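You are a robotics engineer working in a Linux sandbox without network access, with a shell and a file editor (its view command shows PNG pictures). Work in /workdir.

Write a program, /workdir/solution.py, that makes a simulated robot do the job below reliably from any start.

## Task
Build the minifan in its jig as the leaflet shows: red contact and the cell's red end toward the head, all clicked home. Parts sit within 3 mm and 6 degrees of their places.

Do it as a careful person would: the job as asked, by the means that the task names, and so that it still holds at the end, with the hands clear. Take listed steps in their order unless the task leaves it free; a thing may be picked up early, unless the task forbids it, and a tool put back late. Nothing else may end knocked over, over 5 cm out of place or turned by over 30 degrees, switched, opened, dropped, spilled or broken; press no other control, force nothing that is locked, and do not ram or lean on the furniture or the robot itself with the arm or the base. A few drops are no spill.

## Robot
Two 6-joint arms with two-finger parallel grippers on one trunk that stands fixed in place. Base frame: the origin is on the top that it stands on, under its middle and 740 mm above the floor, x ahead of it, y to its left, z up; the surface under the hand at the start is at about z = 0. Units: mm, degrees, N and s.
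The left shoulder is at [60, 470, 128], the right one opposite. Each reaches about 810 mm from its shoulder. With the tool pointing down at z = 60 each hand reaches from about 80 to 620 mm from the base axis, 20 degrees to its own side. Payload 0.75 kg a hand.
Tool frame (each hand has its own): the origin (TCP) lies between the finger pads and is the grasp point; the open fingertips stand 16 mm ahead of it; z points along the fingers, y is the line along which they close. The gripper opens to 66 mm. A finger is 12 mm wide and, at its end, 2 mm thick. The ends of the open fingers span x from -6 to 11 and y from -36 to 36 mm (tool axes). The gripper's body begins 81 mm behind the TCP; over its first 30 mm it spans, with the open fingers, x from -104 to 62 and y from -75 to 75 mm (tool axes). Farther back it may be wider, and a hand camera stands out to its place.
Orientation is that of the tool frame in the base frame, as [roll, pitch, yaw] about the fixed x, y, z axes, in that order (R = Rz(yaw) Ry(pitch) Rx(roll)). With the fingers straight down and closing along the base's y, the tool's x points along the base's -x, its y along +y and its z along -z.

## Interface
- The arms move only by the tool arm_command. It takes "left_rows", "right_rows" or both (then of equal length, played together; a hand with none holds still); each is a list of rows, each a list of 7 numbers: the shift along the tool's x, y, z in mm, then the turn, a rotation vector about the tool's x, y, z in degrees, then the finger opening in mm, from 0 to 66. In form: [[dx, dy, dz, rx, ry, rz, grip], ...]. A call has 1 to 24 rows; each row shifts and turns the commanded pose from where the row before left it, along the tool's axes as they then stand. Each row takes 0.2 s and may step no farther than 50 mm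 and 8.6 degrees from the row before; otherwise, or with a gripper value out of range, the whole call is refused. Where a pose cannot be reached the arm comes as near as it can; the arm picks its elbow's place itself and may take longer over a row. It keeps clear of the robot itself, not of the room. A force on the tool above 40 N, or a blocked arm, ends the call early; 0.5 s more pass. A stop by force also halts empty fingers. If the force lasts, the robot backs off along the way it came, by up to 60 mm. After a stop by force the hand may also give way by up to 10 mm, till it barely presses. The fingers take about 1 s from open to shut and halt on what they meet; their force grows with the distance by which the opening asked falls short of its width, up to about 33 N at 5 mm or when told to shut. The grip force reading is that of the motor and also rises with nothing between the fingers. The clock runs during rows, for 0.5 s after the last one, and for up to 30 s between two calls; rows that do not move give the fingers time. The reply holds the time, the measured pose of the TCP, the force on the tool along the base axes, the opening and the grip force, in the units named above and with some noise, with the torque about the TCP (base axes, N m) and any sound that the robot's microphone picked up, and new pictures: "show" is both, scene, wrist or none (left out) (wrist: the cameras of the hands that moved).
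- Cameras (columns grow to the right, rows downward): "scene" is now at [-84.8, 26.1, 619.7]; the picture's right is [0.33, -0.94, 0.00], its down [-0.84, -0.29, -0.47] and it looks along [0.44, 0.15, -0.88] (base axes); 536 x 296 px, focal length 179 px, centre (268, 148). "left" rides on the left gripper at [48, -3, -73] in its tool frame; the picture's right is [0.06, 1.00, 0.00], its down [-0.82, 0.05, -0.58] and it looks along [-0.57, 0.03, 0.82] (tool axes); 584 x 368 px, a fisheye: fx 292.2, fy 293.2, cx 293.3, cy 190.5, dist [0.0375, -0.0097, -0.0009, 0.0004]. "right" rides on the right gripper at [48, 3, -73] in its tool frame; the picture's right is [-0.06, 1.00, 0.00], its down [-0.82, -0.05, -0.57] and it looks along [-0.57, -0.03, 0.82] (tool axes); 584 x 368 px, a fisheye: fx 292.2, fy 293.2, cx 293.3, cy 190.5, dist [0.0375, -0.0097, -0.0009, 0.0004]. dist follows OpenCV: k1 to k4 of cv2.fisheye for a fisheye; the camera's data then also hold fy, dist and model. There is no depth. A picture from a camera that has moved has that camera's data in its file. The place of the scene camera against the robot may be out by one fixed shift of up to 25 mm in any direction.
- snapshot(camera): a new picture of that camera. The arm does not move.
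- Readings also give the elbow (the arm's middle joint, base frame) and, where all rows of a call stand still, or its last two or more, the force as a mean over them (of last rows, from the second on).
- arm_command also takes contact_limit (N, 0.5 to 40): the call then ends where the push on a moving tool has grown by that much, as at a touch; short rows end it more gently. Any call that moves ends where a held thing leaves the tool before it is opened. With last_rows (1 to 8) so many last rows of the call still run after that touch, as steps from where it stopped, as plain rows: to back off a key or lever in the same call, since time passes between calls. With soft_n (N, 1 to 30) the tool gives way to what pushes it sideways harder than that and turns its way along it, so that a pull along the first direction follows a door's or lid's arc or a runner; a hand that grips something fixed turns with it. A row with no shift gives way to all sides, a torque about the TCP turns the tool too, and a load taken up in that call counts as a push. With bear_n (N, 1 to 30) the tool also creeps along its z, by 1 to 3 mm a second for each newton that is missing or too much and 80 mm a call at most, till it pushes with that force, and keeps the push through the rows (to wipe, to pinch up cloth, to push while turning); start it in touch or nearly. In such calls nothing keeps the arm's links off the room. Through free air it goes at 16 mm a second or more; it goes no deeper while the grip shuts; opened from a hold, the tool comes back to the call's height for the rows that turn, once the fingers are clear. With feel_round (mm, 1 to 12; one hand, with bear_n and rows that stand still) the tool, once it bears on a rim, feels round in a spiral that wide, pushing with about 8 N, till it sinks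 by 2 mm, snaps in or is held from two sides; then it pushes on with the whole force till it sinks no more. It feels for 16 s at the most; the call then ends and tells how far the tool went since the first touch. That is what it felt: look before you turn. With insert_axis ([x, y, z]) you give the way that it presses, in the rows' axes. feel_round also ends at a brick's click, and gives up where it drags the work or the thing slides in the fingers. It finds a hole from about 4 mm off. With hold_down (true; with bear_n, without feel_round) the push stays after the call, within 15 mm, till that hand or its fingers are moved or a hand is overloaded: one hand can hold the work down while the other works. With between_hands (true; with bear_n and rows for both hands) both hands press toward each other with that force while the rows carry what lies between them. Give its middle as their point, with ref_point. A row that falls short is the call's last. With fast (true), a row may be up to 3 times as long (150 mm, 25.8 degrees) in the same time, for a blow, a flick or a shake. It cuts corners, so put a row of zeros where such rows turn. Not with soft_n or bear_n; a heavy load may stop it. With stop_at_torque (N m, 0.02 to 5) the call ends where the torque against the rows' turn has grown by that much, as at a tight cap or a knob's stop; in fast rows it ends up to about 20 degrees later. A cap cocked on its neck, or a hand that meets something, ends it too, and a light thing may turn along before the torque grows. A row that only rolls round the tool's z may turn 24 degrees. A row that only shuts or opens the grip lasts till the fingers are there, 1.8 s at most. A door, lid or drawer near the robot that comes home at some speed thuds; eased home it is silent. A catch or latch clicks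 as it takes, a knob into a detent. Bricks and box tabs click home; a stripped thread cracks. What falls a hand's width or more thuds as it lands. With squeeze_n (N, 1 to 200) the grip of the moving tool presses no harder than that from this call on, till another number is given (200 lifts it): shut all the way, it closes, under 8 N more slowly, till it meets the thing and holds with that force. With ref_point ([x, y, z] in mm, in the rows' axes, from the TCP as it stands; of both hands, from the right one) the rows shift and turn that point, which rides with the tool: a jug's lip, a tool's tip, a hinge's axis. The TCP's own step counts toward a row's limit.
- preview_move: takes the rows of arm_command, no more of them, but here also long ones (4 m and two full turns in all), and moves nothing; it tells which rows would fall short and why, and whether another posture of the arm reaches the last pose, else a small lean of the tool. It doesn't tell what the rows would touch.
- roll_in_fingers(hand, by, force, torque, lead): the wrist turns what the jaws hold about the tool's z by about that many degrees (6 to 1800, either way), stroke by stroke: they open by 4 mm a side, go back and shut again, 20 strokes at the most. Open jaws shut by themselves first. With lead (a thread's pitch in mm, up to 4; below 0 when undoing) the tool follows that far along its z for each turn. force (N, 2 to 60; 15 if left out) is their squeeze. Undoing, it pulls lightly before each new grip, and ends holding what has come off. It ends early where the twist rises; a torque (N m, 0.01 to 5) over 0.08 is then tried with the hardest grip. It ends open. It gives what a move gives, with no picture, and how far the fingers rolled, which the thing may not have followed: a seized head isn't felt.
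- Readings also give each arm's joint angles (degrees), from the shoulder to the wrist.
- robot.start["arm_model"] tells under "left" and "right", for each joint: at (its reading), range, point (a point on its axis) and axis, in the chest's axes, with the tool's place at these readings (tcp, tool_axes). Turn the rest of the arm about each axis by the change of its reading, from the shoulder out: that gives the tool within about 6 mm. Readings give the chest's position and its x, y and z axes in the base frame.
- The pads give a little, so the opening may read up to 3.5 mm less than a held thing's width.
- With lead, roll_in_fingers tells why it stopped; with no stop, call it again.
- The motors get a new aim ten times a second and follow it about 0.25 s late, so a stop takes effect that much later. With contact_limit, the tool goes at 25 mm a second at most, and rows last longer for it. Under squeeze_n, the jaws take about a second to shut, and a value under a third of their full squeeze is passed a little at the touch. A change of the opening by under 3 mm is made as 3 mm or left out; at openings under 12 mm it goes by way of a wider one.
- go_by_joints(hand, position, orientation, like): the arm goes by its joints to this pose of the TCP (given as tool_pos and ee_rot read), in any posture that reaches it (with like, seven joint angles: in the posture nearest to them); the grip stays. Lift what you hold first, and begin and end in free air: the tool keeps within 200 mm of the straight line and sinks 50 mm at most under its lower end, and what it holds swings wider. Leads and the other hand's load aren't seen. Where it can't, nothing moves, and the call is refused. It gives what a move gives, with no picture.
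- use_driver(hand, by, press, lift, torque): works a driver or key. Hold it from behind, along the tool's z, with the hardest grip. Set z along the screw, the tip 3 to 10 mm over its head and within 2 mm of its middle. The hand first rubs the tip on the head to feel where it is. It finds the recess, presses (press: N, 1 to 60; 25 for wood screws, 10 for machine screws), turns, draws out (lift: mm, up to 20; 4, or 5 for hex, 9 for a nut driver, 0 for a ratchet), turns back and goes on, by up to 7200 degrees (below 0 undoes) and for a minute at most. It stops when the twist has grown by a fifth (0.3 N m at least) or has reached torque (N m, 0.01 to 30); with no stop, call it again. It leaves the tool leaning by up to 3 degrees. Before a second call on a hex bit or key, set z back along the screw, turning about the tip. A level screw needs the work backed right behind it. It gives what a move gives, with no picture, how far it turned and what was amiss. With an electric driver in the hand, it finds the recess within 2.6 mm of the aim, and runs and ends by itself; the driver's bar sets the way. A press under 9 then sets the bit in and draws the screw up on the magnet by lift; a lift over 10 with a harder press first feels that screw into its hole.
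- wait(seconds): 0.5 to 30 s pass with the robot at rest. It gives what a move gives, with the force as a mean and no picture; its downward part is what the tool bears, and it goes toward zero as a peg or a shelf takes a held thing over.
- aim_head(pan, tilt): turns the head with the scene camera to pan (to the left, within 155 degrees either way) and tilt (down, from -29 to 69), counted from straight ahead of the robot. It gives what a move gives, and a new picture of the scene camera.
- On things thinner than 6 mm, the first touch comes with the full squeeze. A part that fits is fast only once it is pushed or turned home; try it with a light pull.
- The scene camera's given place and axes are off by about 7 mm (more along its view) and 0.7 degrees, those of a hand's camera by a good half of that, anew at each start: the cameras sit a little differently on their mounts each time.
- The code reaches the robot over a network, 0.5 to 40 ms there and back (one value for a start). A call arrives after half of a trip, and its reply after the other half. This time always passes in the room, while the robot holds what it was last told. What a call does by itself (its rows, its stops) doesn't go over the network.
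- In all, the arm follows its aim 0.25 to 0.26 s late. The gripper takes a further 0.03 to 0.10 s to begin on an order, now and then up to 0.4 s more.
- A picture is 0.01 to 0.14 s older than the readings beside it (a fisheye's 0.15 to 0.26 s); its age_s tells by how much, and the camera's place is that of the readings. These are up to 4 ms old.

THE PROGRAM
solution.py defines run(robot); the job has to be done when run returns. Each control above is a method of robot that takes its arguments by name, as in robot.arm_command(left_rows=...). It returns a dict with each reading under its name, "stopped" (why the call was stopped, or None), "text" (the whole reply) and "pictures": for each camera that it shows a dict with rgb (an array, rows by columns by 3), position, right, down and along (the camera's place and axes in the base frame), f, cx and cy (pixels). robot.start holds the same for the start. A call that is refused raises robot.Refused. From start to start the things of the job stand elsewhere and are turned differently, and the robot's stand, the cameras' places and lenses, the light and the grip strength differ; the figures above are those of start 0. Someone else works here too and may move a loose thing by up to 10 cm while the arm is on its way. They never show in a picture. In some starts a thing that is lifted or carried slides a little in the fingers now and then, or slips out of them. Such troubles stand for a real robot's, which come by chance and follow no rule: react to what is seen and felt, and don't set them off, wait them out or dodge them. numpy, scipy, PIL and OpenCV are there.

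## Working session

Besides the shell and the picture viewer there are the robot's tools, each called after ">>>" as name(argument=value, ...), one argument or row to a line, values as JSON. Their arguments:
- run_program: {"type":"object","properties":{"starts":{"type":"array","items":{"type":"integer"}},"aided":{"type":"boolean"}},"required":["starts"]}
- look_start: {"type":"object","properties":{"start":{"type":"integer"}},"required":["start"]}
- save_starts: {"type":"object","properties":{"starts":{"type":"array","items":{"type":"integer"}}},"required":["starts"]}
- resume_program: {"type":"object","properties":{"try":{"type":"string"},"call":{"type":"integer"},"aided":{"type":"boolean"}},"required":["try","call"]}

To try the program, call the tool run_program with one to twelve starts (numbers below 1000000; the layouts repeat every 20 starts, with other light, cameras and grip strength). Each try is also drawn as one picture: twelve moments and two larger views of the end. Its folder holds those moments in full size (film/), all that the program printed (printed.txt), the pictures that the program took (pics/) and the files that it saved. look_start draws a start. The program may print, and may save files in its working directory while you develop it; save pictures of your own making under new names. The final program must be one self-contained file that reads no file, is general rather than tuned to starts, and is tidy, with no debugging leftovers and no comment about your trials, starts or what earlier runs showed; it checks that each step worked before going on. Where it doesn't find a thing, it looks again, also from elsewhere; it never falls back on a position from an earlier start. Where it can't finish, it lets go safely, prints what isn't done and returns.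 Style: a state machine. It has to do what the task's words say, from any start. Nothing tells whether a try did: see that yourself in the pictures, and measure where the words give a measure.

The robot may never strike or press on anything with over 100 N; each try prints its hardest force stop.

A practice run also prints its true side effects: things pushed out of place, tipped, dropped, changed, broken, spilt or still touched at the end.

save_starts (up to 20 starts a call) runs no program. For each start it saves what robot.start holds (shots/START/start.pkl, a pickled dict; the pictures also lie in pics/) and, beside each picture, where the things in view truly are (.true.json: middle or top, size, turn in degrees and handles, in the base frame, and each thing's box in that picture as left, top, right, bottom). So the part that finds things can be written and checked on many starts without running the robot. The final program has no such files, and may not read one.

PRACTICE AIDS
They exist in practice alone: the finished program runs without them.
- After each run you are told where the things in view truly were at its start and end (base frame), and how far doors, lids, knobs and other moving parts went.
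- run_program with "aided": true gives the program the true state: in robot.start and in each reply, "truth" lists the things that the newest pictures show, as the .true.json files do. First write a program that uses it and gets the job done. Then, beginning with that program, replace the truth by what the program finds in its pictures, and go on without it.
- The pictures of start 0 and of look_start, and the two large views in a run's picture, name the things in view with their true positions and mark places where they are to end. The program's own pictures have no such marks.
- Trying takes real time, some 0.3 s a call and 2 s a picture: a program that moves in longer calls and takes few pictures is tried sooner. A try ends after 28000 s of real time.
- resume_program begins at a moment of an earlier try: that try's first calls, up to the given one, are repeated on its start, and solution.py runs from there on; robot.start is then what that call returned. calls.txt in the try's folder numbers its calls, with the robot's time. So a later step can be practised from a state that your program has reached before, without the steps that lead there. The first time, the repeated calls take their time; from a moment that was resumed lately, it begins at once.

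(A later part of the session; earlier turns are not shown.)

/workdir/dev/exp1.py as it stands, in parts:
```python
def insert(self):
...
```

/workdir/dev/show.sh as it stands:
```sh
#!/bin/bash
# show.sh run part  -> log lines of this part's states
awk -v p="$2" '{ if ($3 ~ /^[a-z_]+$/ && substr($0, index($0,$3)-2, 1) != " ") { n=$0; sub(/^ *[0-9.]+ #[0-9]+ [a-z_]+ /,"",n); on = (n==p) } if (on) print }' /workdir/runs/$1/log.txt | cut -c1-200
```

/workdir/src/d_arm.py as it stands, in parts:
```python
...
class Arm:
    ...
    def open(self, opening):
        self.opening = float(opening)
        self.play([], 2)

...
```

```bash
cd /workdir; cat dev/vs.py; cat dev/hook.py; dev/show.sh 021_start120 "strap eye" | grep -E "see|slid" | cut -c1-250; python3 - <<'E'
import pickle,numpy as np
for run,lo in (('021_start120',405),('019_start142',400)):
  log=pickle.load(open(f'runs/{run}/log.pkl','rb'))[0]
  for i,l in enumerate(log):
    if i<lo: continue
    T={t['name']:t for t in l[2].get('truth',[])}
    if l[1].get('show'):
        print(i+1,[ (n[:5],T[n]['centre'],T[n]['tilt'],T[n]['foot_top_z']) for n in ('red contact plate','black contact plate','battery cell','minifan shell') if n in T])
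E
```

```text
import sys,cv2; from sheet import sheet
run=sys.argv[1]; crop=sys.argv[2]; ids=sys.argv[3:]
ims=[cv2.imread(f'/workdir/runs/{run}/v{int(i):04d}.jpg') for i in ids]
if crop=='c': ims=[i[150:600,350:850] for i in ims]; cols=3; sc=1
elif crop=='z': ims=[i[300:560,450:730] for i in ims]; cols=3; sc=1.7
else: cols=2; sc=0.65
sheet(ims,cols,'/workdir/pics/a.png',sc,ids)


# ======================= DEV HOOK =======================
import pickle, time, traceback, functools, os
np.set_printoptions(linewidth=220, suppress=True, precision=2)
LOG = []; LINES = []; FITS = []; STATE = {'t': 0, 'call': 0, 'pic': 0, 'job': None, 'truth': None}
def say(*a):
    LINES.append('%6.1f #%d ' % (STATE['t'], STATE['call']) + ' '.join(str(x) for x in a))
def overlay(fit, zoom=2):
    im = cv2.resize(fit.rgb[:, :, ::-1], None, fx=zoom, fy=zoom, interpolation=cv2.INTER_CUBIC)
    if not hasattr(fit, 'debug'): return im
    px, n, res, w, model, seen = fit.debug; k = fit.rgb.shape[1] / model.shape[1]
    for p, l in zip(px, fit.likeness):
        q = np.rint((p + .5) * k * zoom - .5).astype(int); cv2.circle(im, tuple(map(int, q)), 1, (0, 255, 0) if l > 0.6 else (0, 0, 255), -1)
    return im
class Spy:
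    def __init__(s, robot): s.robot = robot; s.start = robot.start
    def __getattr__(s, name):
        f = getattr(s.robot, name)
        if not callable(f) or name == 'Refused': return f
        def g(**k):
            r = f(**k); STATE['t'] = r.get('t', STATE['t']); STATE['call'] += 1
            if r.get('truth'): STATE['truth'] = r['truth']
            LOG.append((name, k, {a: b for a, b in r.items() if a != 'pictures'}))
            STATE['reply'] = r
            extra = {a: b for a, b in r.items() if a not in s.start and b and a != 'truth' and 'allow' not in a and 'mean' not in a}
            if r.get('stopped') or extra: say('   !!', r.get('stopped'), extra)
            return r
        return g
_fi = Fit.__init__
def _init(self, *a, **k): _fi(self, *a, **k); FITS.append(self); del FITS[:-3]
Fit.__init__ = _init
TRUE = {'motor': 'small motor', 'rotor': 'fan rotor', 'grille': 'fan grille', 'centre cap': 'grille centre cap', 'button': 'push button', 'red contact': 'red contact plate', 'black contact': 'black contact plate', 'cell': 'battery cell'}
def truth(part):
    T = {t['name']: t for t in STATE['truth'] or []}; t = T.get(TRUE.get(part.name, part.name)); b = T.get('minifan jig board')
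    if b: STATE['Y'] = b['centre'][1]
    if not t or 'Y' not in STATE: return ''
    return ' TRUE %s z%d yaw%d tilt%d' % ((np.array(t['centre'][:2]) - (447, STATE['Y'])).astype(int), t['foot_top_z'][0] - 21, t['yaw'] + 90, t['tilt'])
_ck = View.check
def _check(self, part, place, doubt=LYING_DOUBT, *a, **k):
    s = _ck(self, part, place, doubt, *a, **k)
    if doubt is SLID_DOUBT: say('      slid? %.2f/%d' % (s.share, s.points), FITS[-1].x, '%.2f' % s.depth_doubt)
    return s
View.check = _check
_be = Job.bear
def _bear(self, depth, push):
    _be(self, depth, push); say('      bear %.1f %d' % (depth, push), 'off', difference(self.arm.hand @ self.held, self.plan.goal), 'F', np.array(STATE['reply'][self.arm.side + '_force']))
Job.bear = _bear
_me = View.measure
VIEWS = []
def _measure(self, part=None, place=None, doubt=(), fitted=(), held=False, stages=CLOSE):
    import copy
    arm = self.arm; h0 = arm.hand
    VIEWS.append(dict(call=STATE['call'], side=arm.side, q=arm.q.copy(), gap=arm.gap, camera=arm.camera.copy(), state=arm.calibration.state.copy(), cover=arm.calibration.cover.copy(), jig=arm.calibration.jig.copy(),
        places={p.name: T.copy() for p, T in self.places.items()}, part=part and part.name, place=place, doubt=doubt, fitted=[p.name for p in fitted], held=held, stages=stages))
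    s = _me(self, part, place, doubt, fitted, held, stages); f = FITS[-1]
    first = part is not None
    t = f'   see jig {f.support(range(first, f.trusted))[1]:.2f}/{f.support(range(first, f.trusted))[0]} dhand {difference(arm.hand @ pose(FINGERTIP), h0 @ pose(FINGERTIP))}'
    if part: t += f' {part.name} {s.share:.2f}/{s.points} d {f.x[9:]} at {untwist((arm.hand if held else np.eye(4)) @ s.place)}'
    if part: t += truth(part)
    say(t); cv2.imwrite('v%04d.jpg' % STATE['call'], overlay(f), [cv2.IMWRITE_JPEG_QUALITY, 80])
    return s
View.measure = _measure
_se = View.search
def _search(self, parts):
    _se(self, parts); say('   search', {p.name: (self.places[p][:2, 3].round(1).tolist(), round(yaw_of(self.places[p]))) for p in parts if p in self.places})
View.search = _search
_st = Arm.settle
def _settle(self, goal, pivot, *a, **k):
    c = STATE['call']; m0 = difference(goal @ pose(pivot), self.hand @ pose(pivot)); ok = _st(self, goal, pivot, *a, **k)
    say('   settle', ok, STATE['call'] - c, m0, '->', difference(goal @ pose(pivot), self.hand @ pose(pivot))); return ok
Arm.settle = _settle
_mv = Arm.move
def _move(self, goal, *a, **k):
    _mv(self, goal, *a, **k); say('   move', self.side, apply(goal, FINGERTIP), 'miss', difference(goal, self.hand), 'q', self.q.round(0))
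Arm.move = _move
def _run(self):
    state = self.find_jig; STATE['job'] = self
    while state:
        say(state.__name__, self.todo[0].name if self.todo else '')
        try: state = state()
        except Stopped as reason:
            say('STOPPED', reason); state = self.set_back(reason)
Job.run = _run
def run(robot):
    try: Job(Spy(robot)).run()
    except Exception: say(traceback.format_exc()); print('CRASH')
    finally:
        open('log.txt', 'w').write('\n'.join(LINES) + '\n'); pickle.dump((LOG, VIEWS, {k: v for k, v in robot.start.items() if k != 'pictures'}), open('log.pkl', 'wb'))
 539.3 #454    see jig 0.86/425 dhand [ 0.41  0.1  -0.17 -0.03 -0.09  0.12] strap eye 0.99/103 d [-0.68  0.65  0.    0.    0.   -0.11] at [-137.32 -294.94    0.     -0.      0.     -0.07] TRUE [-137 -
 543.0 #457    see jig 0.81/307 dhand [-0.03 -0.03 -0.07 -0.01 -0.08  0.08] strap eye 0.95/165 d [-0.2   0.12 -0.02  0.   -0.02 -0.23] at [-137.48 -294.76   -0.02    0.     -0.01   -0.26] TRUE [-137 -
 544.6 #459    see jig 0.80/285 dhand [ 0.14  0.11 -0.18  0.01 -0.02  0.02] strap eye 0.93/191 d [ 0.13 -0.22 -0.03 -0.   -0.02  0.38] at [-137.35 -295.05   -0.05    0.     -0.03    0.12] TRUE [-137 -
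 552.9 #466    see jig 0.81/764 dhand [ 1.22 -0.01 -0.04 -0.15  0.07 -0.12] strap eye 0.91/151 d [ 0.37  0.11 -0.07  0.02 -0.02 -0.04] at [-178.18   -1.04   22.97   -0.79    0.04   -0.34] TRUE [-179  
 552.9 #466       slid? 0.95/139 [ 0.34  0.26 -2.04  0.03  3.06  0.12] 1.43
 554.8 #468    see jig 0.82/789 dhand [ 0.17 -0.01  0.34 -0.02  0.11  0.02] strap eye 0.93/148 d [ 0.15  0.01 -0.03  0.03  0.02  0.02] at [-180.18   -0.24   17.77   -0.66    0.37   -0.02] TRUE [-182  
 554.8 #468       slid? 0.94/145 [-0.02  0.11 -1.37  0.02  1.94  0.15] 1.28
 566.7 #483    see jig 0.82/805 dhand [ 0.91  0.32  0.02 -0.07  0.21 -0.07] strap eye 0.95/138 d [ 0.09  0.51 -1.2  -0.5  -2.78  0.06] at [-179.14    0.41    0.93   -0.5    -2.78    0.06] TRUE [-181  
410 [('red c', [357.0, 76.0, 32.0], 0, [24.0, 41.0]), ('black', [288.0, 75.0, 32.0], 0, [24.0, 41.0]), ('batte', [445.0, -230.0, 30.0], 0, [21.0, 39.0]), ('minif', [384.0, 75.0, 29.0], 0, [21.0, 37.0])]
413 [('red c', [357.0, 76.0, 32.0], 0, [24.0, 41.0]), ('black', [288.0, 75.0, 32.0], 0, [24.0, 41.0]), ('batte', [445.0, -230.0, 30.0], 0, [21.0, 39.0]), ('minif', [384.0, 75.0, 29.0], 0, [21.0, 37.0])]
415 [('red c', [357.0, 76.0, 32.0], 0, [24.0, 41.0]), ('black', [288.0, 75.0, 32.0], 0, [24.0, 41.0]), ('batte', [445.0, -230.0, 30.0], 0, [21.0, 39.0]), ('minif', [384.0, 75.0, 29.0], 0, [21.0, 37.0])]
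418 [('red c', [357.0, 76.0, 32.0], 0, [24.0, 41.0]), ('black', [288.0, 75.0, 32.0], 0, [24.0, 41.0]), ('batte', [445.0, -230.0, 30.0], 0, [21.0, 39.0])]
421 [('red c', [357.0, 76.0, 32.0], 0, [24.0, 41.0]), ('black', [288.0, 75.0, 32.0], 0, [24.0, 41.0]), ('batte', [445.0, -230.0, 30.0], 0, [21.0, 39.0])]
423 [('red c', [357.0, 76.0, 32.0], 0, [24.0, 41.0]), ('black', [288.0, 75.0, 32.0], 0, [24.0, 41.0]), ('batte', [445.0, -230.0, 30.0], 0, [21.0, 39.0])]
430 [('red c', [357.0, 76.0, 32.0], 0, [24.0, 41.0]), ('black', [288.0, 75.0, 32.0], 0, [24.0, 41.0]), ('batte', [323.0, 75.0, 61.0], 1, [52.0, 70.0]), ('minif', [384.0, 75.0, 29.0], 0, [21.0, 37.0])]
435 [('red c', [357.0, 76.0, 32.0], 0, [24.0, 41.0]), ('black', [288.0, 75.0, 32.0], 0, [24.0, 41.0]), ('batte', [323.0, 75.0, 57.0], 2, [47.0, 67.0]), ('minif', [384.0, 75.0, 29.0], 0, [21.0, 37.0])]
451 [('red c', [357.0, 76.0, 32.0], 0, [24.0, 41.0]), ('black', [287.0, 75.0, 32.0], 8, [23.0, 41.0]), ('batte', [323.0, 75.0, 32.0], 0, [24.0, 41.0]), ('minif', [384.0, 75.0, 29.0], 0, [21.0, 37.0])]
454 [('red c', [357.0, 76.0, 32.0], 0, [24.0, 41.0]), ('black', [287.0, 75.0, 32.0], 8, [23.0, 41.0]), ('batte', [323.0, 75.0, 32.0], 0, [24.0, 41.0]), ('minif', [384.0, 75.0, 29.0], 0, [21.0, 37.0])]
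457 [('red c', [357.0, 76.0, 32.0], 0, [24.0, 41.0]), ('black', [287.0, 75.0, 32.0], 8, [23.0, 41.0]), ('batte', [323.0, 75.0, 32.0], 0, [24.0, 41.0])]
459 [('red c', [357.0, 76.0, 32.0], 0, [24.0, 41.0]), ('black', [287.0, 75.0, 32.0], 8, [23.0, 41.0]), ('batte', [323.0, 75.0, 32.0], 0, [24.0, 41.0])]
466 [('red c', [357.0, 76.0, 32.0], 0, [24.0, 41.0]), ('black', [287.0, 75.0, 32.0], 8, [23.0, 41.0]), ('batte', [323.0, 75.0, 32.0], 0, [24.0, 41.0]), ('minif', [384.0, 75.0, 29.0], 0, [21.0, 37.0])]
468 [('red c', [357.0, 76.0, 32.0], 0, [24.0, 41.0]), ('black', [287.0, 75.0, 32.0], 8, [23.0, 41.0]), ('batte', [323.0, 75.0, 32.0], 0, [24.0, 41.0]), ('minif', [384.0, 75.0, 29.0], 0, [21.0, 37.0])]
483 [('red c', [357.0, 75.0, 32.0], 0, [24.0, 41.0]), ('black', [286.0, 75.0, 32.0], 8, [23.0, 41.0]), ('batte', [322.0, 75.0, 32.0], 0, [24.0, 41.0]), ('minif', [383.0, 75.0, 29.0], 0, [21.0, 37.0])]
486 [('red c', [357.0, 75.0, 32.0], 0, [24.0, 41.0]), ('black', [286.0, 75.0, 32.0], 8, [23.0, 41.0]), ('batte', [322.0, 75.0, 32.0], 0, [24.0, 41.0]), ('minif', [383.0, 75.0, 29.0], 0, [21.0, 37.0])]
488 [('red c', [357.0, 75.0, 32.0], 0, [24.0, 41.0]), ('black', [286.0, 75.0, 32.0], 8, [23.0, 41.0]), ('batte', [322.0, 75.0, 32.0], 0, [24.0, 41.0]), ('minif', [383.0, 75.0, 29.0], 0, [21.0, 37.0])]
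490 [('red c', [357.0, 75.0, 32.0], 0, [24.0, 41.0]), ('black', [286.0, 75.0, 32.0], 8, [23.0, 41.0]), ('batte', [322.0, 75.0, 32.0], 0, [24.0, 41.0]), ('minif', [383.0, 75.0, 29.0], 0, [21.0, 37.0])]
497 [('red c', [357.0, 75.0, 32.0], 0, [24.0, 41.0]), ('black', [286.0, 75.0, 32.0], 8, [23.0, 41.0]), ('batte', [322.0, 75.0, 32.0], 0, [24.0, 41.0]), ('minif', [383.0, 75.0, 29.0], 0, [21.0, 37.0])]
499 [('red c', [357.0, 75.0, 32.0], 0, [24.0, 41.0]), ('black', [286.0, 75.0, 32.0], 8, [23.0, 41.0]), ('batte', [322.0, 75.0, 32.0], 0, [24.0, 41.0]), ('minif', [383.0, 75.0, 29.0], 0, [21.0, 37.0])]
561 [('red c', [357.0, 75.0, 32.0], 0, [24.0, 41.0]), ('black', [286.0, 75.0, 32.0], 8, [23.0, 41.0]), ('batte', [322.0, 75.0, 32.0], 0, [24.0, 41.0]), ('minif', [383.0, 75.0, 29.0], 0, [21.0, 37.0])]
409 [('red c', [357.0, 25.0, 32.0], 0, [24.0, 41.0]), ('black', [330.0, -180.0, 30.0], 0, [21.0, 38.0]), ('batte', [445.0, -280.0, 30.0], 0, [21.0, 39.0]), ('minif', [384.0, 25.0, 29.0], 0, [21.0, 37.0])]
412 [('red c', [357.0, 25.0, 32.0], 0, [24.0, 41.0]), ('black', [330.0, -180.0, 30.0], 0, [21.0, 38.0]), ('batte', [445.0, -280.0, 30.0], 0, [21.0, 39.0]), ('minif', [384.0, 25.0, 29.0], 0, [21.0, 37.0])]
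415 [('red c', [357.0, 25.0, 32.0], 0, [24.0, 41.0]), ('black', [330.0, -180.0, 30.0], 0, [21.0, 38.0]), ('batte', [445.0, -280.0, 30.0], 0, [21.0, 39.0]), ('minif', [384.0, 25.0, 29.0], 0, [21.0, 37.0])]
417 [('red c', [357.0, 25.0, 32.0], 0, [24.0, 41.0]), ('black', [330.0, -180.0, 30.0], 0, [21.0, 38.0]), ('batte', [445.0, -280.0, 30.0], 0, [21.0, 39.0]), ('minif', [384.0, 25.0, 29.0], 0, [21.0, 37.0])]
424 [('red c', [357.0, 25.0, 32.0], 0, [24.0, 41.0]), ('black', [289.0, 26.0, 53.0], 0, [44.0, 61.0]), ('batte', [445.0, -280.0, 30.0], 0, [21.0, 39.0]), ('minif', [384.0, 25.0, 29.0], 0, [21.0, 37.0])]
432 [('red c', [357.0, 25.0, 32.0], 0, [24.0, 41.0]), ('black', [288.0, 25.0, 45.0], 0, [37.0, 54.0]), ('batte', [445.0, -280.0, 30.0], 0, [21.0, 39.0]), ('minif', [384.0, 25.0, 29.0], 0, [21.0, 37.0])]
445 [('red c', [357.0, 25.0, 32.0], 0, [24.0, 41.0]), ('black', [287.0, 25.0, 32.0], 0, [24.0, 41.0]), ('batte', [445.0, -280.0, 30.0], 0, [21.0, 39.0]), ('minif', [384.0, 25.0, 29.0], 0, [21.0, 37.0])]
448 [('red c', [357.0, 25.0, 32.0], 0, [24.0, 41.0]), ('black', [287.0, 25.0, 32.0], 0, [24.0, 41.0]), ('batte', [445.0, -280.0, 30.0], 0, [21.0, 39.0]), ('minif', [384.0, 25.0, 29.0], 0, [21.0, 37.0])]
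450 [('red c', [357.0, 25.0, 32.0], 0, [24.0, 41.0]), ('black', [287.0, 25.0, 32.0], 0, [24.0, 41.0]), ('batte', [445.0, -280.0, 30.0], 0, [21.0, 39.0]), ('minif', [384.0, 25.0, 29.0], 0, [21.0, 37.0])]
453 [('red c', [357.0, 25.0, 32.0], 0, [24.0, 41.0]), ('black', [287.0, 25.0, 32.0], 0, [24.0, 41.0]), ('batte', [445.0, -280.0, 30.0], 0, [21.0, 39.0]), ('minif', [384.0, 25.0, 29.0], 0, [21.0, 37.0])]
455 [('red c', [357.0, 25.0, 32.0], 0, [24.0, 41.0]), ('black', [287.0, 25.0, 32.0], 0, [24.0, 41.0]), ('batte', [445.0, -280.0, 30.0], 0, [21.0, 39.0]), ('minif', [384.0, 25.0, 29.0], 0, [21.0, 37.0])]
458 [('red c', [357.0, 25.0, 32.0], 0, [24.0, 41.0]), ('black', [287.0, 25.0, 32.0], 0, [24.0, 41.0]), ('batte', [445.0, -280.0, 30.0], 0, [21.0, 39.0]), ('minif', [384.0, 25.0, 29.0], 0, [21.0, 37.0])]
460 [('red c', [357.0, 25.0, 32.0], 0, [24.0, 41.0]), ('black', [287.0, 25.0, 32.0], 0, [24.0, 41.0]), ('batte', [445.0, -280.0, 30.0], 0, [21.0, 39.0])]
463 [('red c', [357.0, 25.0, 32.0], 0, [24.0, 41.0]), ('black', [287.0, 25.0, 32.0], 0, [24.0, 41.0]), ('batte', [445.0, -280.0, 30.0], 0, [21.0, 39.0])]
465 [('red c', [357.0, 25.0, 32.0], 0, [24.0, 41.0]), ('black', [287.0, 25.0, 32.0], 0, [24.0, 41.0]), ('batte', [445.0, -280.0, 30.0], 0, [21.0, 39.0])]
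467 [('red c', [357.0, 25.0, 32.0], 0, [24.0, 41.0]), ('black', [287.0, 25.0, 32.0], 0, [24.0, 41.0]), ('batte', [445.0, -280.0, 30.0], 0, [21.0, 39.0])]
474 [('red c', [357.0, 25.0, 32.0], 0, [24.0, 41.0]), ('black', [287.0, 25.0, 32.0], 0, [24.0, 41.0]), ('batte', [325.0, 22.0, 62.0], 1, [52.0, 71.0]), ('minif', [384.0, 25.0, 29.0], 0, [21.0, 37.0])]
479 [('red c', [357.0, 25.0, 32.0], 0, [24.0, 41.0]), ('black', [287.0, 25.0, 32.0], 0, [24.0, 41.0]), ('batte', [322.0, 23.0, 55.0], 1, [45.0, 64.0]), ('minif', [384.0, 25.0, 29.0], 0, [21.0, 37.0])]
513 [('red c', [358.0, 25.0, 32.0], 8, [23.0, 41.0]), ('black', [288.0, 25.0, 32.0], 0, [24.0, 41.0]), ('batte', [323.0, 26.0, 32.0], 0, [24.0, 41.0]), ('minif', [385.0, 25.0, 29.0], 0, [21.0, 37.0])]
516 [('red c', [358.0, 25.0, 32.0], 8, [23.0, 41.0]), ('black', [288.0, 25.0, 32.0], 0, [24.0, 41.0]), ('batte', [323.0, 26.0, 32.0], 0, [24.0, 41.0]), ('minif', [385.0, 25.0, 29.0], 0, [21.0, 37.0])]
518 [('red c', [358.0, 25.0, 32.0], 8, [23.0, 41.0]), ('black', [288.0, 25.0, 32.0], 0, [24.0, 41.0]), ('batte', [323.0, 26.0, 32.0], 0, [24.0, 41.0])]
520 [('red c', [358.0, 25.0, 32.0], 8, [23.0, 41.0]), ('black', [288.0, 25.0, 32.0], 0, [24.0, 41.0]), ('batte', [323.0, 26.0, 32.0], 0, [24.0, 41.0])]
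529 [('red c', [358.0, 25.0, 32.0], 8, [23.0, 41.0]), ('black', [288.0, 25.0, 32.0], 0, [24.0, 41.0]), ('batte', [323.0, 26.0, 32.0], 0, [24.0, 41.0]), ('minif', [385.0, 25.0, 29.0], 0, [21.0, 37.0])]
531 [('red c', [358.0, 25.0, 32.0], 8, [23.0, 41.0]), ('black', [288.0, 25.0, 32.0], 0, [24.0, 41.0]), ('batte', [323.0, 26.0, 32.0], 0, [24.0, 41.0]), ('minif', [385.0, 25.0, 29.0], 0, [21.0, 37.0])]
542 [('red c', [358.0, 25.0, 32.0], 8, [23.0, 41.0]), ('black', [288.0, 25.0, 32.0], 0, [24.0, 41.0]), ('batte', [323.0, 26.0, 33.0], 0, [24.0, 41.0]), ('minif', [385.0, 25.0, 29.0], 0, [21.0, 37.0])]
545 [('red c', [358.0, 25.0, 32.0], 8, [23.0, 41.0]), ('black', [288.0, 25.0, 32.0], 0, [24.0, 41.0]), ('batte', [323.0, 26.0, 33.0], 0, [24.0, 41.0]), ('minif', [385.0, 25.0, 29.0], 0, [21.0, 37.0])]
547 [('red c', [358.0, 25.0, 32.0], 8, [23.0, 41.0]), ('black', [288.0, 25.0, 32.0], 0, [24.0, 41.0]), ('batte', [323.0, 26.0, 33.0], 0, [24.0, 41.0]), ('minif', [385.0, 25.0, 29.0], 0, [21.0, 37.0])]
549 [('red c', [358.0, 25.0, 32.0], 8, [23.0, 41.0]), ('black', [288.0, 25.0, 32.0], 0, [24.0, 41.0]), ('batte', [323.0, 26.0, 33.0], 0, [24.0, 41.0]), ('minif', [385.0, 25.0, 29.0], 0, [21.0, 37.0])]
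555 [('red c', [358.0, 25.0, 32.0], 8, [23.0, 41.0]), ('black', [288.0, 25.0, 32.0], 0, [24.0, 41.0]), ('batte', [323.0, 26.0, 33.0], 0, [24.0, 41.0]), ('minif', [385.0, 25.0, 29.0], 0, [21.0, 37.0])]
557 [('red c', [358.0, 25.0, 32.0], 8, [23.0, 41.0]), ('black', [288.0, 25.0, 32.0], 0, [24.0, 41.0]), ('batte', [323.0, 26.0, 33.0], 0, [24.0, 41.0]), ('minif', [385.0, 25.0, 29.0], 0, [21.0, 37.0])]
587 [('red c', [357.0, 25.0, 32.0], 0, [24.0, 41.0]), ('black', [287.0, 25.0, 32.0], 0, [24.0, 41.0]), ('batte', [322.0, 26.0, 33.0], 1, [24.0, 41.0]), ('minif', [384.0, 25.0, 29.0], 0, [21.0, 37.0])]
```

```bash
cd /workdir; cat dev/sheet.py; python3 - <<'E'
import cv2,glob,sys,re
sys.path.insert(0,'dev')
from sheet import sheet
fs=sorted(glob.glob('runs/021_start120/pics/*_right.png'))
print(fs[-22:])
E
grep -n "show" runs/021_start120/calls.txt | tail -20 | cut -c1-160
```

```text
import sys,cv2,numpy as np,glob
def sheet(ims,cols,out,scale=1.0,labels=None):
    ims=[cv2.resize(i,None,fx=scale,fy=scale,interpolation=cv2.INTER_CUBIC if scale>1 else cv2.INTER_AREA) for i in ims]
    h=max(i.shape[0] for i in ims); w=max(i.shape[1] for i in ims)
    ims=[cv2.copyMakeBorder(i,0,h-i.shape[0],0,w-i.shape[1],0) for i in ims]
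    if labels:
        for i,l in zip(ims,labels): cv2.putText(i,str(l),(3,14),0,0.45,(0,0,0),3); cv2.putText(i,str(l),(3,14),0,0.45,(255,255,255),1)
    while len(ims)%cols: ims.append(np.zeros_like(ims[0]))
    cv2.imwrite(out,np.vstack([np.hstack(ims[i:i+cols]) for i in range(0,len(ims),cols)]),[cv2.IMWRITE_JPEG_QUALITY,92])
if __name__=='__main__':
    cols=int(sys.argv[1]); sc=float(sys.argv[2]); fs=sys.argv[3:]
    sheet([cv2.imread(f) for f in fs],cols,'/workdir/pics/a.png',sc,[f.split('/')[-1][:-4] for f in fs])
['runs/021_start120/pics/440_right.png', 'runs/021_start120/pics/453_right.png', 'runs/021_start120/pics/456_right.png', 'runs/021_start120/pics/458_right.png', 'runs/021_start120/pics/462_right.png', 'runs/021_start120/pics/465_right.png', 'runs/021_start120/pics/467_right.png', 'runs/021_start120/pics/474_right.png', 'runs/021_start120/pics/479_right.png', 'runs/021_start120/pics/496_right.png', 'runs/021_start120/pics/499_right.png', 'runs/021_start120/pics/502_right.png', 'runs/021_start120/pics/504_right.png', 'runs/021_start120/pics/512_right.png', 'runs/021_start120/pics/514_right.png', 'runs/021_start120/pics/529_right.png', 'runs/021_start120/pics/532_right.png', 'runs/021_start120/pics/534_right.png', 'runs/021_start120/pics/536_right.png', 'runs/021_start120/pics/544_right.png', 'runs/021_start120/pics/546_right.png', 'runs/021_start120/pics/609_right.png']
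```

```bash
cd /workdir; cat src/c_align.py src/e_see.py
```

```text
# ---------------------------------------------------------------- fitting models to pictures

def tones(rgb):
    """Two hue channels, which shadows hardly change, and a damped brightness."""
    mix = np.array([[1.4, -1.4, 0], [0.5, 0.5, -1], [0.15, 0.15, 0.15]], np.float32)
    return cv2.transform(np.log(rgb + 16), mix)


def blur(image, sigma):
    return cv2.GaussianBlur(image, (0, 0), sigma)


def grown(mask, margin):
    return cv2.dilate(mask.astype(np.uint8), np.ones((2 * margin + 1,) * 2, np.uint8)) > 0


def sample(image, pixels):
    pixels = pixels.astype(np.float32)
    return cv2.remap(image, pixels[..., 0], pixels[..., 1], cv2.INTER_LINEAR,
                     borderMode=cv2.BORDER_REPLICATE)


def painted(paints, names):
    return np.isin(paints, [list(PAINTS).index(name) for name in names])


def colour_cast(drawing, rgb):
    wood = painted(drawing.paint, ["wood"])
    if wood.sum() < 200:
        return np.ones(3, np.float32)
    return (np.median(rgb[wood][::7], axis=0) / PAINTS["wood"][0]).astype(np.float32)


def coloured(seen, colour):
    least, most, _ = COLOURS[colour]
    return cv2.inRange(seen, least, most) > 0


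def colour_in(drawing, rgb):
    """The drawing in colours, under the light and colour cast that the board shows."""
    table = np.array(list(PAINTS.values()), np.float32)
    top, side = table[drawing.paint, 0], table[drawing.paint, 1]
    image = side + (top - side) * drawing.light[..., None]
    return np.minimum(image * colour_cast(drawing, rgb), 255)


def glaring(drawing, image):
    """The coloured drawing as it looks where the shiny tops mirror a lamp."""
    shiny = (drawing.light > 0.9) & ~painted(drawing.paint, MATT)
    return np.minimum(np.hypot(image, np.float32(GLARE) * shiny[..., None]), 255)


def find_edges(model, drawing, lens, spacing):
    """Pixels on the drawn edges, their normals, and the pixel of the surface that makes each."""
    gx, gy = cv2.Sobel(model, cv2.CV_32F, 1, 0) / 8, cv2.Sobel(model, cv2.CV_32F, 0, 1) / 8
    total = np.ones((1, 3), np.float32)
    xx, yy, xy = (cv2.transform(a * b, total) for a, b in ((gx, gx), (gy, gy), (gx, gy)))
    strength = np.sqrt(xx + yy)
    rows, cols = np.nonzero((strength > 0.02) & lens.usable)
    angle = 0.5 * np.arctan2(2 * xy[rows, cols], xx[rows, cols] - yy[rows, cols])
    pixels, normals = np.c_[cols, rows], np.c_[np.cos(angle), np.sin(angle)]
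    keep = np.where(np.abs(normals[:, 0]) > 0.707, rows, cols) % spacing == 0
    keep &= (pixels > 3).all(1) & (pixels < (lens.width - 4, lens.height - 4)).all(1)
    pixels, normals = pixels[keep], normals[keep]
    if len(pixels):
        ridge = sample(strength, pixels[:, None] + normals[:, None] * [[-1], [0], [1]])
        keep = (ridge[:, 1] > ridge[:, 0]) & (ridge[:, 1] >= ridge[:, 2])
        pixels, normals = pixels[keep], normals[keep]
    beside = np.rint(pixels[:, None] + normals[:, None] * [[-1.4], [0], [1.4]]).astype(int)
    nearest = drawing.near[beside[..., 1], beside[..., 0]].argmax(1)
    return pixels, normals, beside[np.arange(len(pixels)), nearest]


def match_edges(models, seen, pixels, normals, step, reach):
    """How well the picture across each edge matches one of the models, for a range of shifts."""
    half = 8
    along = np.arange(-half - reach, half + reach + 1) * step
    lines = pixels[:, None] + normals[:, None] * along[:, None]
    drawn = np.array([sample(model, lines[:, reach:-reach]) for model in models])
    drawn = drawn - drawn.mean(2, keepdims=True)
    found = np.lib.stride_tricks.sliding_window_view(sample(seen, lines), 2 * half + 1, axis=1)
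    found = found - found.mean(-1, keepdims=True)
    drawn_power = (drawn ** 2).sum((2, 3))[..., None]
    found_power = np.einsum("nsck,nsck->ns", found, found)
    product = np.einsum("mnkc,nsck->mns", drawn, found)
    likeness = product / np.sqrt(drawn_power * (found_power + 0.12 * drawn_power + 0.01))
    return along[half:-half], likeness.max(0)


class Fit:
    """The parameters with which a model of the scene best explains one picture.

    place(x) gives the bodies for parameters x, whose prior is 0 +- spread. Only the edges of
    the first bodies (their number is "trusted") count; the others just hide what is behind them.
    """

    STAGES = {"wide": (2, 2.0, 1.4, 12), "near": (2, 1.0, 0.6, 8), "fine": (1, 1.1, 0.5, 7)}

    def __init__(self, rgb, lenses, place, trusted, spread, up, stages):
        self.rgb, self.lenses, self.place, self.trusted, self.up = rgb, lenses, place, trusted, up
        self.spread = np.asarray(spread, float)
        self.x = np.zeros(len(self.spread))
        self.cover = np.diag(self.spread ** 2)
        self.body, self.likeness = np.zeros(0, int), np.zeros(0)
        for stage in stages:
            self.refine(*self.STAGES[stage])

    def refine(self, shrink, sigma, step, reach):
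        lens = self.lenses[shrink]
        rgb = cv2.resize(self.rgb, (lens.width, lens.height), interpolation=cv2.INTER_AREA)
        rgb = rgb.astype(np.float32)
        bodies = self.place(self.x)
        drawing = Drawing(lens, bodies, self.up)
        image = colour_in(drawing, rgb)
        models = [tones(blur(look, sigma)) for look in (image, glaring(drawing, image))]
        seen = tones(blur(rgb, np.sqrt(max(sigma ** 2 - (0.9 / shrink) ** 2, 0.3))))
        pixels, normals, source = find_edges(models[0], drawing, lens, 2)
        keep = ~grown(painted(drawing.paint, ["knuckle"]), 3)[pixels[:, 1], pixels[:, 0]]
        keep &= np.isin(drawing.body[source[:, 1], source[:, 0]], range(self.trusted))
        pixels, normals, source = pixels[keep], normals[keep], source[keep]
        if len(pixels) < 10:
            return
        body = drawing.body[source[:, 1], source[:, 0]]
        points = lens.ray(pixels) / drawing.near[source[:, 1], source[:, 0], None]
        backs = [inv(T) for _, T in bodies]

        def shifts(x):
            moves = np.array([T @ back for (_, T), back in zip(self.place(x), backs)])[body]
            moved = np.einsum("nij,nj->ni", moves[:, :3, :3], points) + moves[:, :3, 3]
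            return ((lens.project(moved) - pixels) * normals).sum(1)

        slopes = np.stack([shifts(self.x + d) for d in 0.01 * np.eye(len(self.x))], 1) / 0.01
        offsets, likeness = match_edges(models, seen, pixels, normals, step, reach)
        odds = np.exp(14 * (likeness - 0.6))
        change = np.zeros(len(self.x))
        prior = np.diag(self.spread ** -2.0)
        for width in np.geomspace(0.6 * reach * step, 1.6 * step, 9):
            expected = slopes @ change
            belief = odds * np.exp(-0.5 * ((offsets - expected[:, None]) / width) ** 2)
            mass = belief.sum(1) + 1e-9
            target = belief @ offsets / mass
            doubt = belief @ offsets ** 2 / mass - target ** 2
            weight = mass / (mass + 8 * width / step) / (1.0 + 2 * doubt)
            weight /= 1 + ((target - expected) / width) ** 2
            system = slopes.T @ (slopes * weight[:, None]) + prior
            change = np.linalg.solve(system, slopes.T @ (weight * target) - prior @ self.x)
        self.x = self.x + change
        self.cover = np.linalg.inv(prior + (system - prior) / 4)
        close = np.abs(offsets - (slopes @ change)[:, None]) <= 2.1 * step
        self.body, self.likeness = body, np.where(close, likeness, -1).max(1)

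    def support(self, bodies):
        """How many edge points of some bodies the picture bears out, and their share."""
        good = self.likeness[np.isin(self.body, bodies)] > 0.6
        return int(good.sum()), float(good.mean()) if len(good) else 0.0


# ---------------------------------------------------------------- looking

COARSE = ("wide", "wide", "wide", "near", "near", "fine")
CLOSE = ("wide", "near", "fine", "fine")
FINE = ("fine", "fine")
LYING_DOUBT = (4, 4, 0.1, 0.1, 0.1, 8)


def finger_bodies(T, gap):
    return [(FINGERS[side], T @ pose((0, side * gap / 2, 0))) for side in (1, -1)]


def patches(mask, least):
    count, labels, stats, _ = cv2.connectedComponentsWithStats(grown(mask, 1).astype(np.uint8))
    found = [mask & (labels == k) for k in range(1, count) if stats[k, cv2.CC_STAT_AREA] >= least]
    return [patch for patch in found if patch.sum() >= least]


def on_level(rays, camera, height):
    """Where rays (3 x ...) of a camera meet a level plane, and the area that each pixel covers."""
    rays = np.moveaxis(rays, 0, -1) @ camera[:3, :3].T
    reach = (camera[2, 3] - height) / np.maximum(-rays[..., 2], 0.05)
    return camera[:3, 3] + rays * reach[..., None], reach ** 3 / (camera[2, 3] - height)


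class View:
    """One picture from a hand's camera, and what can be told from it."""

    def __init__(self, arm, places):
        self.arm, self.places = arm, places
        self.rgb = arm.picture()
        self.lens = arm.lenses[1]

    @property
    def camera(self):
        return self.arm.hand @ self.arm.camera

    def bodies(self, hand, parts, play=(0, 0, 0)):
        back = inv(hand @ self.arm.camera)
        return ([(BOARD, back @ pose((*play[:2], 0), (0, 0, play[2]))), (SHELL, back)]
                + [(part.solids, back @ self.places[part]) for part in parts]
                + finger_bodies(inv(self.arm.camera), self.arm.gap))

    def fit(self, place, trusted, spread, stages):
        return Fit(self.rgb, self.arm.lenses, place, trusted, spread, self.camera[2, :3], stages)

    def find_fingers(self):
        """Measures where the camera sits on the hand."""
        back = inv(self.arm.camera)
        wall = ([box("wood", (-900, 900), (-900, 900), (300, 301))], np.eye(4))
        grey = np.minimum(self.rgb.max(-1, keepdims=True), 130).repeat(3, -1)

        def scene(x):
            return finger_bodies(back @ twist(x), self.arm.gap) + [wall]

        fit = Fit(grey, self.arm.lenses, scene, 2, (4, 4, 4, 0.5, 0.5, 0.5), np.array([0, 0, -1.0]),
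                  COARSE + ("fine",))
        if min(fit.support(0)[1], fit.support(1)[1]) < 0.4:
            return False
        self.arm.camera = inv(back @ twist(fit.x))
        return True

    def find_jig(self):
        """Takes the largest teal patch for the shell, and checks that against the model."""
        self.arm.calibration = Calibration(self.arm.chain, pose((0, 0, BOARD_TOP)))
        spots, areas = on_level(self.lens.rays, self.camera, 5)
        teal = coloured(tones(blur(self.rgb.astype(np.float32), 1)), "teal")
        teal &= self.lens.usable & (np.abs(spots[..., :2]).max(-1) < 700)
        patch = max(patches(teal, 500), key=np.sum, default=None)
        if patch is None:
            return False
        points = spots[patch][:, :2]
        middle = np.average(points, axis=0, weights=areas[patch])
        axis = np.linalg.eigh(np.cov(points.T, aweights=areas[patch]))[1][:, 1]
        middle = middle + axis * np.mean(np.percentile((points - middle) @ axis, (0.3, 99.7)))
        trials = []
        for way in (axis, -axis):
            yaw = np.degrees(np.arctan2(way[1], way[0]))
            jig = pose((*(middle + 62.6 * way), BOARD_TOP), (0, 0, yaw))
            self.arm.calibration = Calibration(self.arm.chain, jig)
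            trials.append((self.measure(stages=COARSE).share, self.arm.calibration))
        share, self.arm.calibration = max(trials, key=lambda trial: trial[0])
        return share > 0.55

    def measure(self, part=None, place=None, doubt=(), fitted=(), held=False, stages=CLOSE):
        """Finds the hand against the jig and, if given, a part near where it is believed to be.

        A held part's place is counted in the hand's frame, any other's in the jig's.
        """
        arm = self.arm
        hand, (root, gain) = arm.hand, arm.calibration.doubt(arm.q)
        others = sorted((p for p in self.places if p is not part), key=lambda p: p not in fitted)

        def part_place(x):
            return place @ pose(part.grip) @ twist(x[9:]) @ inv(pose(part.grip))

        def scene(x):
            now = hand @ twist(root @ x[:6])
            if part is None:
                return self.bodies(now, others, x[6:9])
            back = inv(arm.camera) if held else inv(now @ arm.camera)
            return [(part.solids, back @ part_place(x))] + self.bodies(now, others, x[6:9])

        first = part is not None
        trusted = first + 2 + sum(p in fitted for p in others)
        fit = self.fit(scene, trusted, np.r_[np.ones(6), SHELL_PLAY, doubt], stages)
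        points, share = fit.support(range(first, trusted))
        if points > 30 and share > 0.4:
            arm.calibration.learn(gain, fit.x[:6], fit.cover[:6, :6])
        if part is None:
            return Sight(np.eye(4), points, share)
        return Sight(part_place(fit.x), *fit.support(0))

    def search(self, parts):
        """Looks over the board for parts whose places are not known, and notes those it finds."""
        rgb, known = blur(self.rgb.astype(np.float32), 0.7), None
        for colour, (_, _, paints) in COLOURS.items():
            wanted = [part for part in parts if part.colour == colour]
            if not wanted:
                continue
            if known is None:
                bodies = self.bodies(self.arm.hand, self.places)
                known = Drawing(self.lens, bodies, self.camera[2, :3])
                seen = tones(rgb / colour_cast(known, rgb))
                clear = self.lens.usable & ~grown(known.body >= len(bodies) - 2, 5)
            free = clear & grown(known.body >= 0, 8) & ~grown(painted(known.paint, paints), 2)
            found = [self.identify(wanted, patch, free, clear)
                     for patch in patches(coloured(seen, colour) & free, 12)]
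            for _, part, place in sorted(filter(None, found), key=lambda match: match[0]):
                self.places[part], known = nearest_twin(part, place, np.eye(4)), None

    def identify(self, parts, patch, free, clear):
        """The score, part and place that explain a patch of colour best, or None."""
        guesses = [(overlap, part, place) for part in parts
                   for overlap, place in self.guesses(part, patch, free, clear)]
        matches = []
        for overlap, part, place in sorted(guesses, key=lambda guess: -guess[0])[:5]:
            sight = self.check(part, place)
            if sight.points >= 8 and sight.share > 0.5:
                matches.append((overlap * sight.share ** 2, part, sight.place))
        return max(matches, key=lambda match: match[0], default=None)

    def guesses(self, part, patch, free, clear):
        """The places at which a part would cover a patch of its colour best."""
        camera = self.camera

        def middle(mask):
            return on_level(self.lens.rays[:, mask].mean(1), camera, 10)[0] * (1, 1, 0)

        def drawn(place):
            drawing = Drawing(self.lens, [(part.solids, inv(camera) @ place)], camera[2, :3])
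            mask = painted(drawing.paint, COLOURS[part.colour][2]) & free & (drawing.body == 0)
            return mask & ((drawing.light > 0.5) | ~painted(drawing.paint, ["steel"]))

        def in_full_view(place):
            pixels = self.lens.project(apply(inv(camera) @ place, part.outline))
            return sample(np.pad(clear, 1).astype(np.float32), pixels[None] + 1).mean() > 0.8

        aim, scored = middle(patch), []
        if not on_board(aim, 5) or norm(aim[:2] - camera[:2, 3]) > camera[2, 3]:
            return []
        if not 0.3 < drawn(pose(aim)).sum() / patch.sum() < 4:
            return []
        for yaw in np.arange(0, part.period or 1, min(part.period / 6, 15) or 1):
            place = pose(aim, (0, 0, yaw))
            mask = drawn(place)
            if mask.any():
                place[:3, 3] += aim - middle(mask)
                mask = drawn(place)
            scored.append(((mask & patch).sum() / (mask | patch).sum(), place))
        return [(overlap, place) for k, (overlap, place) in enumerate(scored)
                if overlap >= max(0.33, scored[k - 1][0], scored[(k + 1) % len(scored)][0])
                and in_full_view(place)]

    def check(self, part, place, doubt=LYING_DOUBT, stages=("near",) + FINE, heading=0):
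        """Fits one part alone; its doubt is counted along its own axes, turned by a heading."""
        back, pivot = inv(self.camera), pose(part.grip) @ turned(heading)
        rest = self.bodies(self.arm.hand, [other for other in self.places if other is not part])

        def moved(x):
            return place @ pivot @ twist(x) @ inv(pivot)

        fit = self.fit(lambda x: [(part.solids, back @ moved(x))] + rest, 1, doubt, stages)
        return Sight(moved(fit.x), *fit.support(0), np.sqrt(fit.cover[2, 2]))

    def recognise(self, part, loose, fitted):
        """Checks from close by that a part, not one like it, lies about where it was seen."""
        sight = self.measure(part, self.places[part], LYING_DOUBT, fitted, stages=COARSE)
        alike = [other for other in loose if other.colour == part.colour]
        earlier = {other: self.places.pop(other) for other in alike if other in self.places}
        self.search(alike)
        taken = any(norm(self.places[other][:2, 3] - sight.place[:2, 3]) < 15
                    for other in alike if other in self.places)
        if part not in self.places and (taken or sight.share < 0.6):
            return False
        earlier[part] = sight.place
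        for other, place in earlier.items():
            self.places.setdefault(other, place)
        if part.period == 360:
            ways = [self.check(part, self.places[part] @ turned(yaw)) for yaw in (0, 180)]
            self.places[part] = max(ways, key=lambda way: way.points * way.share).place
        return True


@dataclass
class Sight:
    """A fitted place, how many edge points of the picture bear it out, and their share."""

    place: np.ndarray
    points: int
    share: float
    depth_doubt: float = np.inf


def on_board(point, margin):
    return (BOARD_X[0] + margin < point[0] < BOARD_X[1] - margin
            and BOARD_Y[0] + margin < point[1] < BOARD_Y[1] - margin)
```

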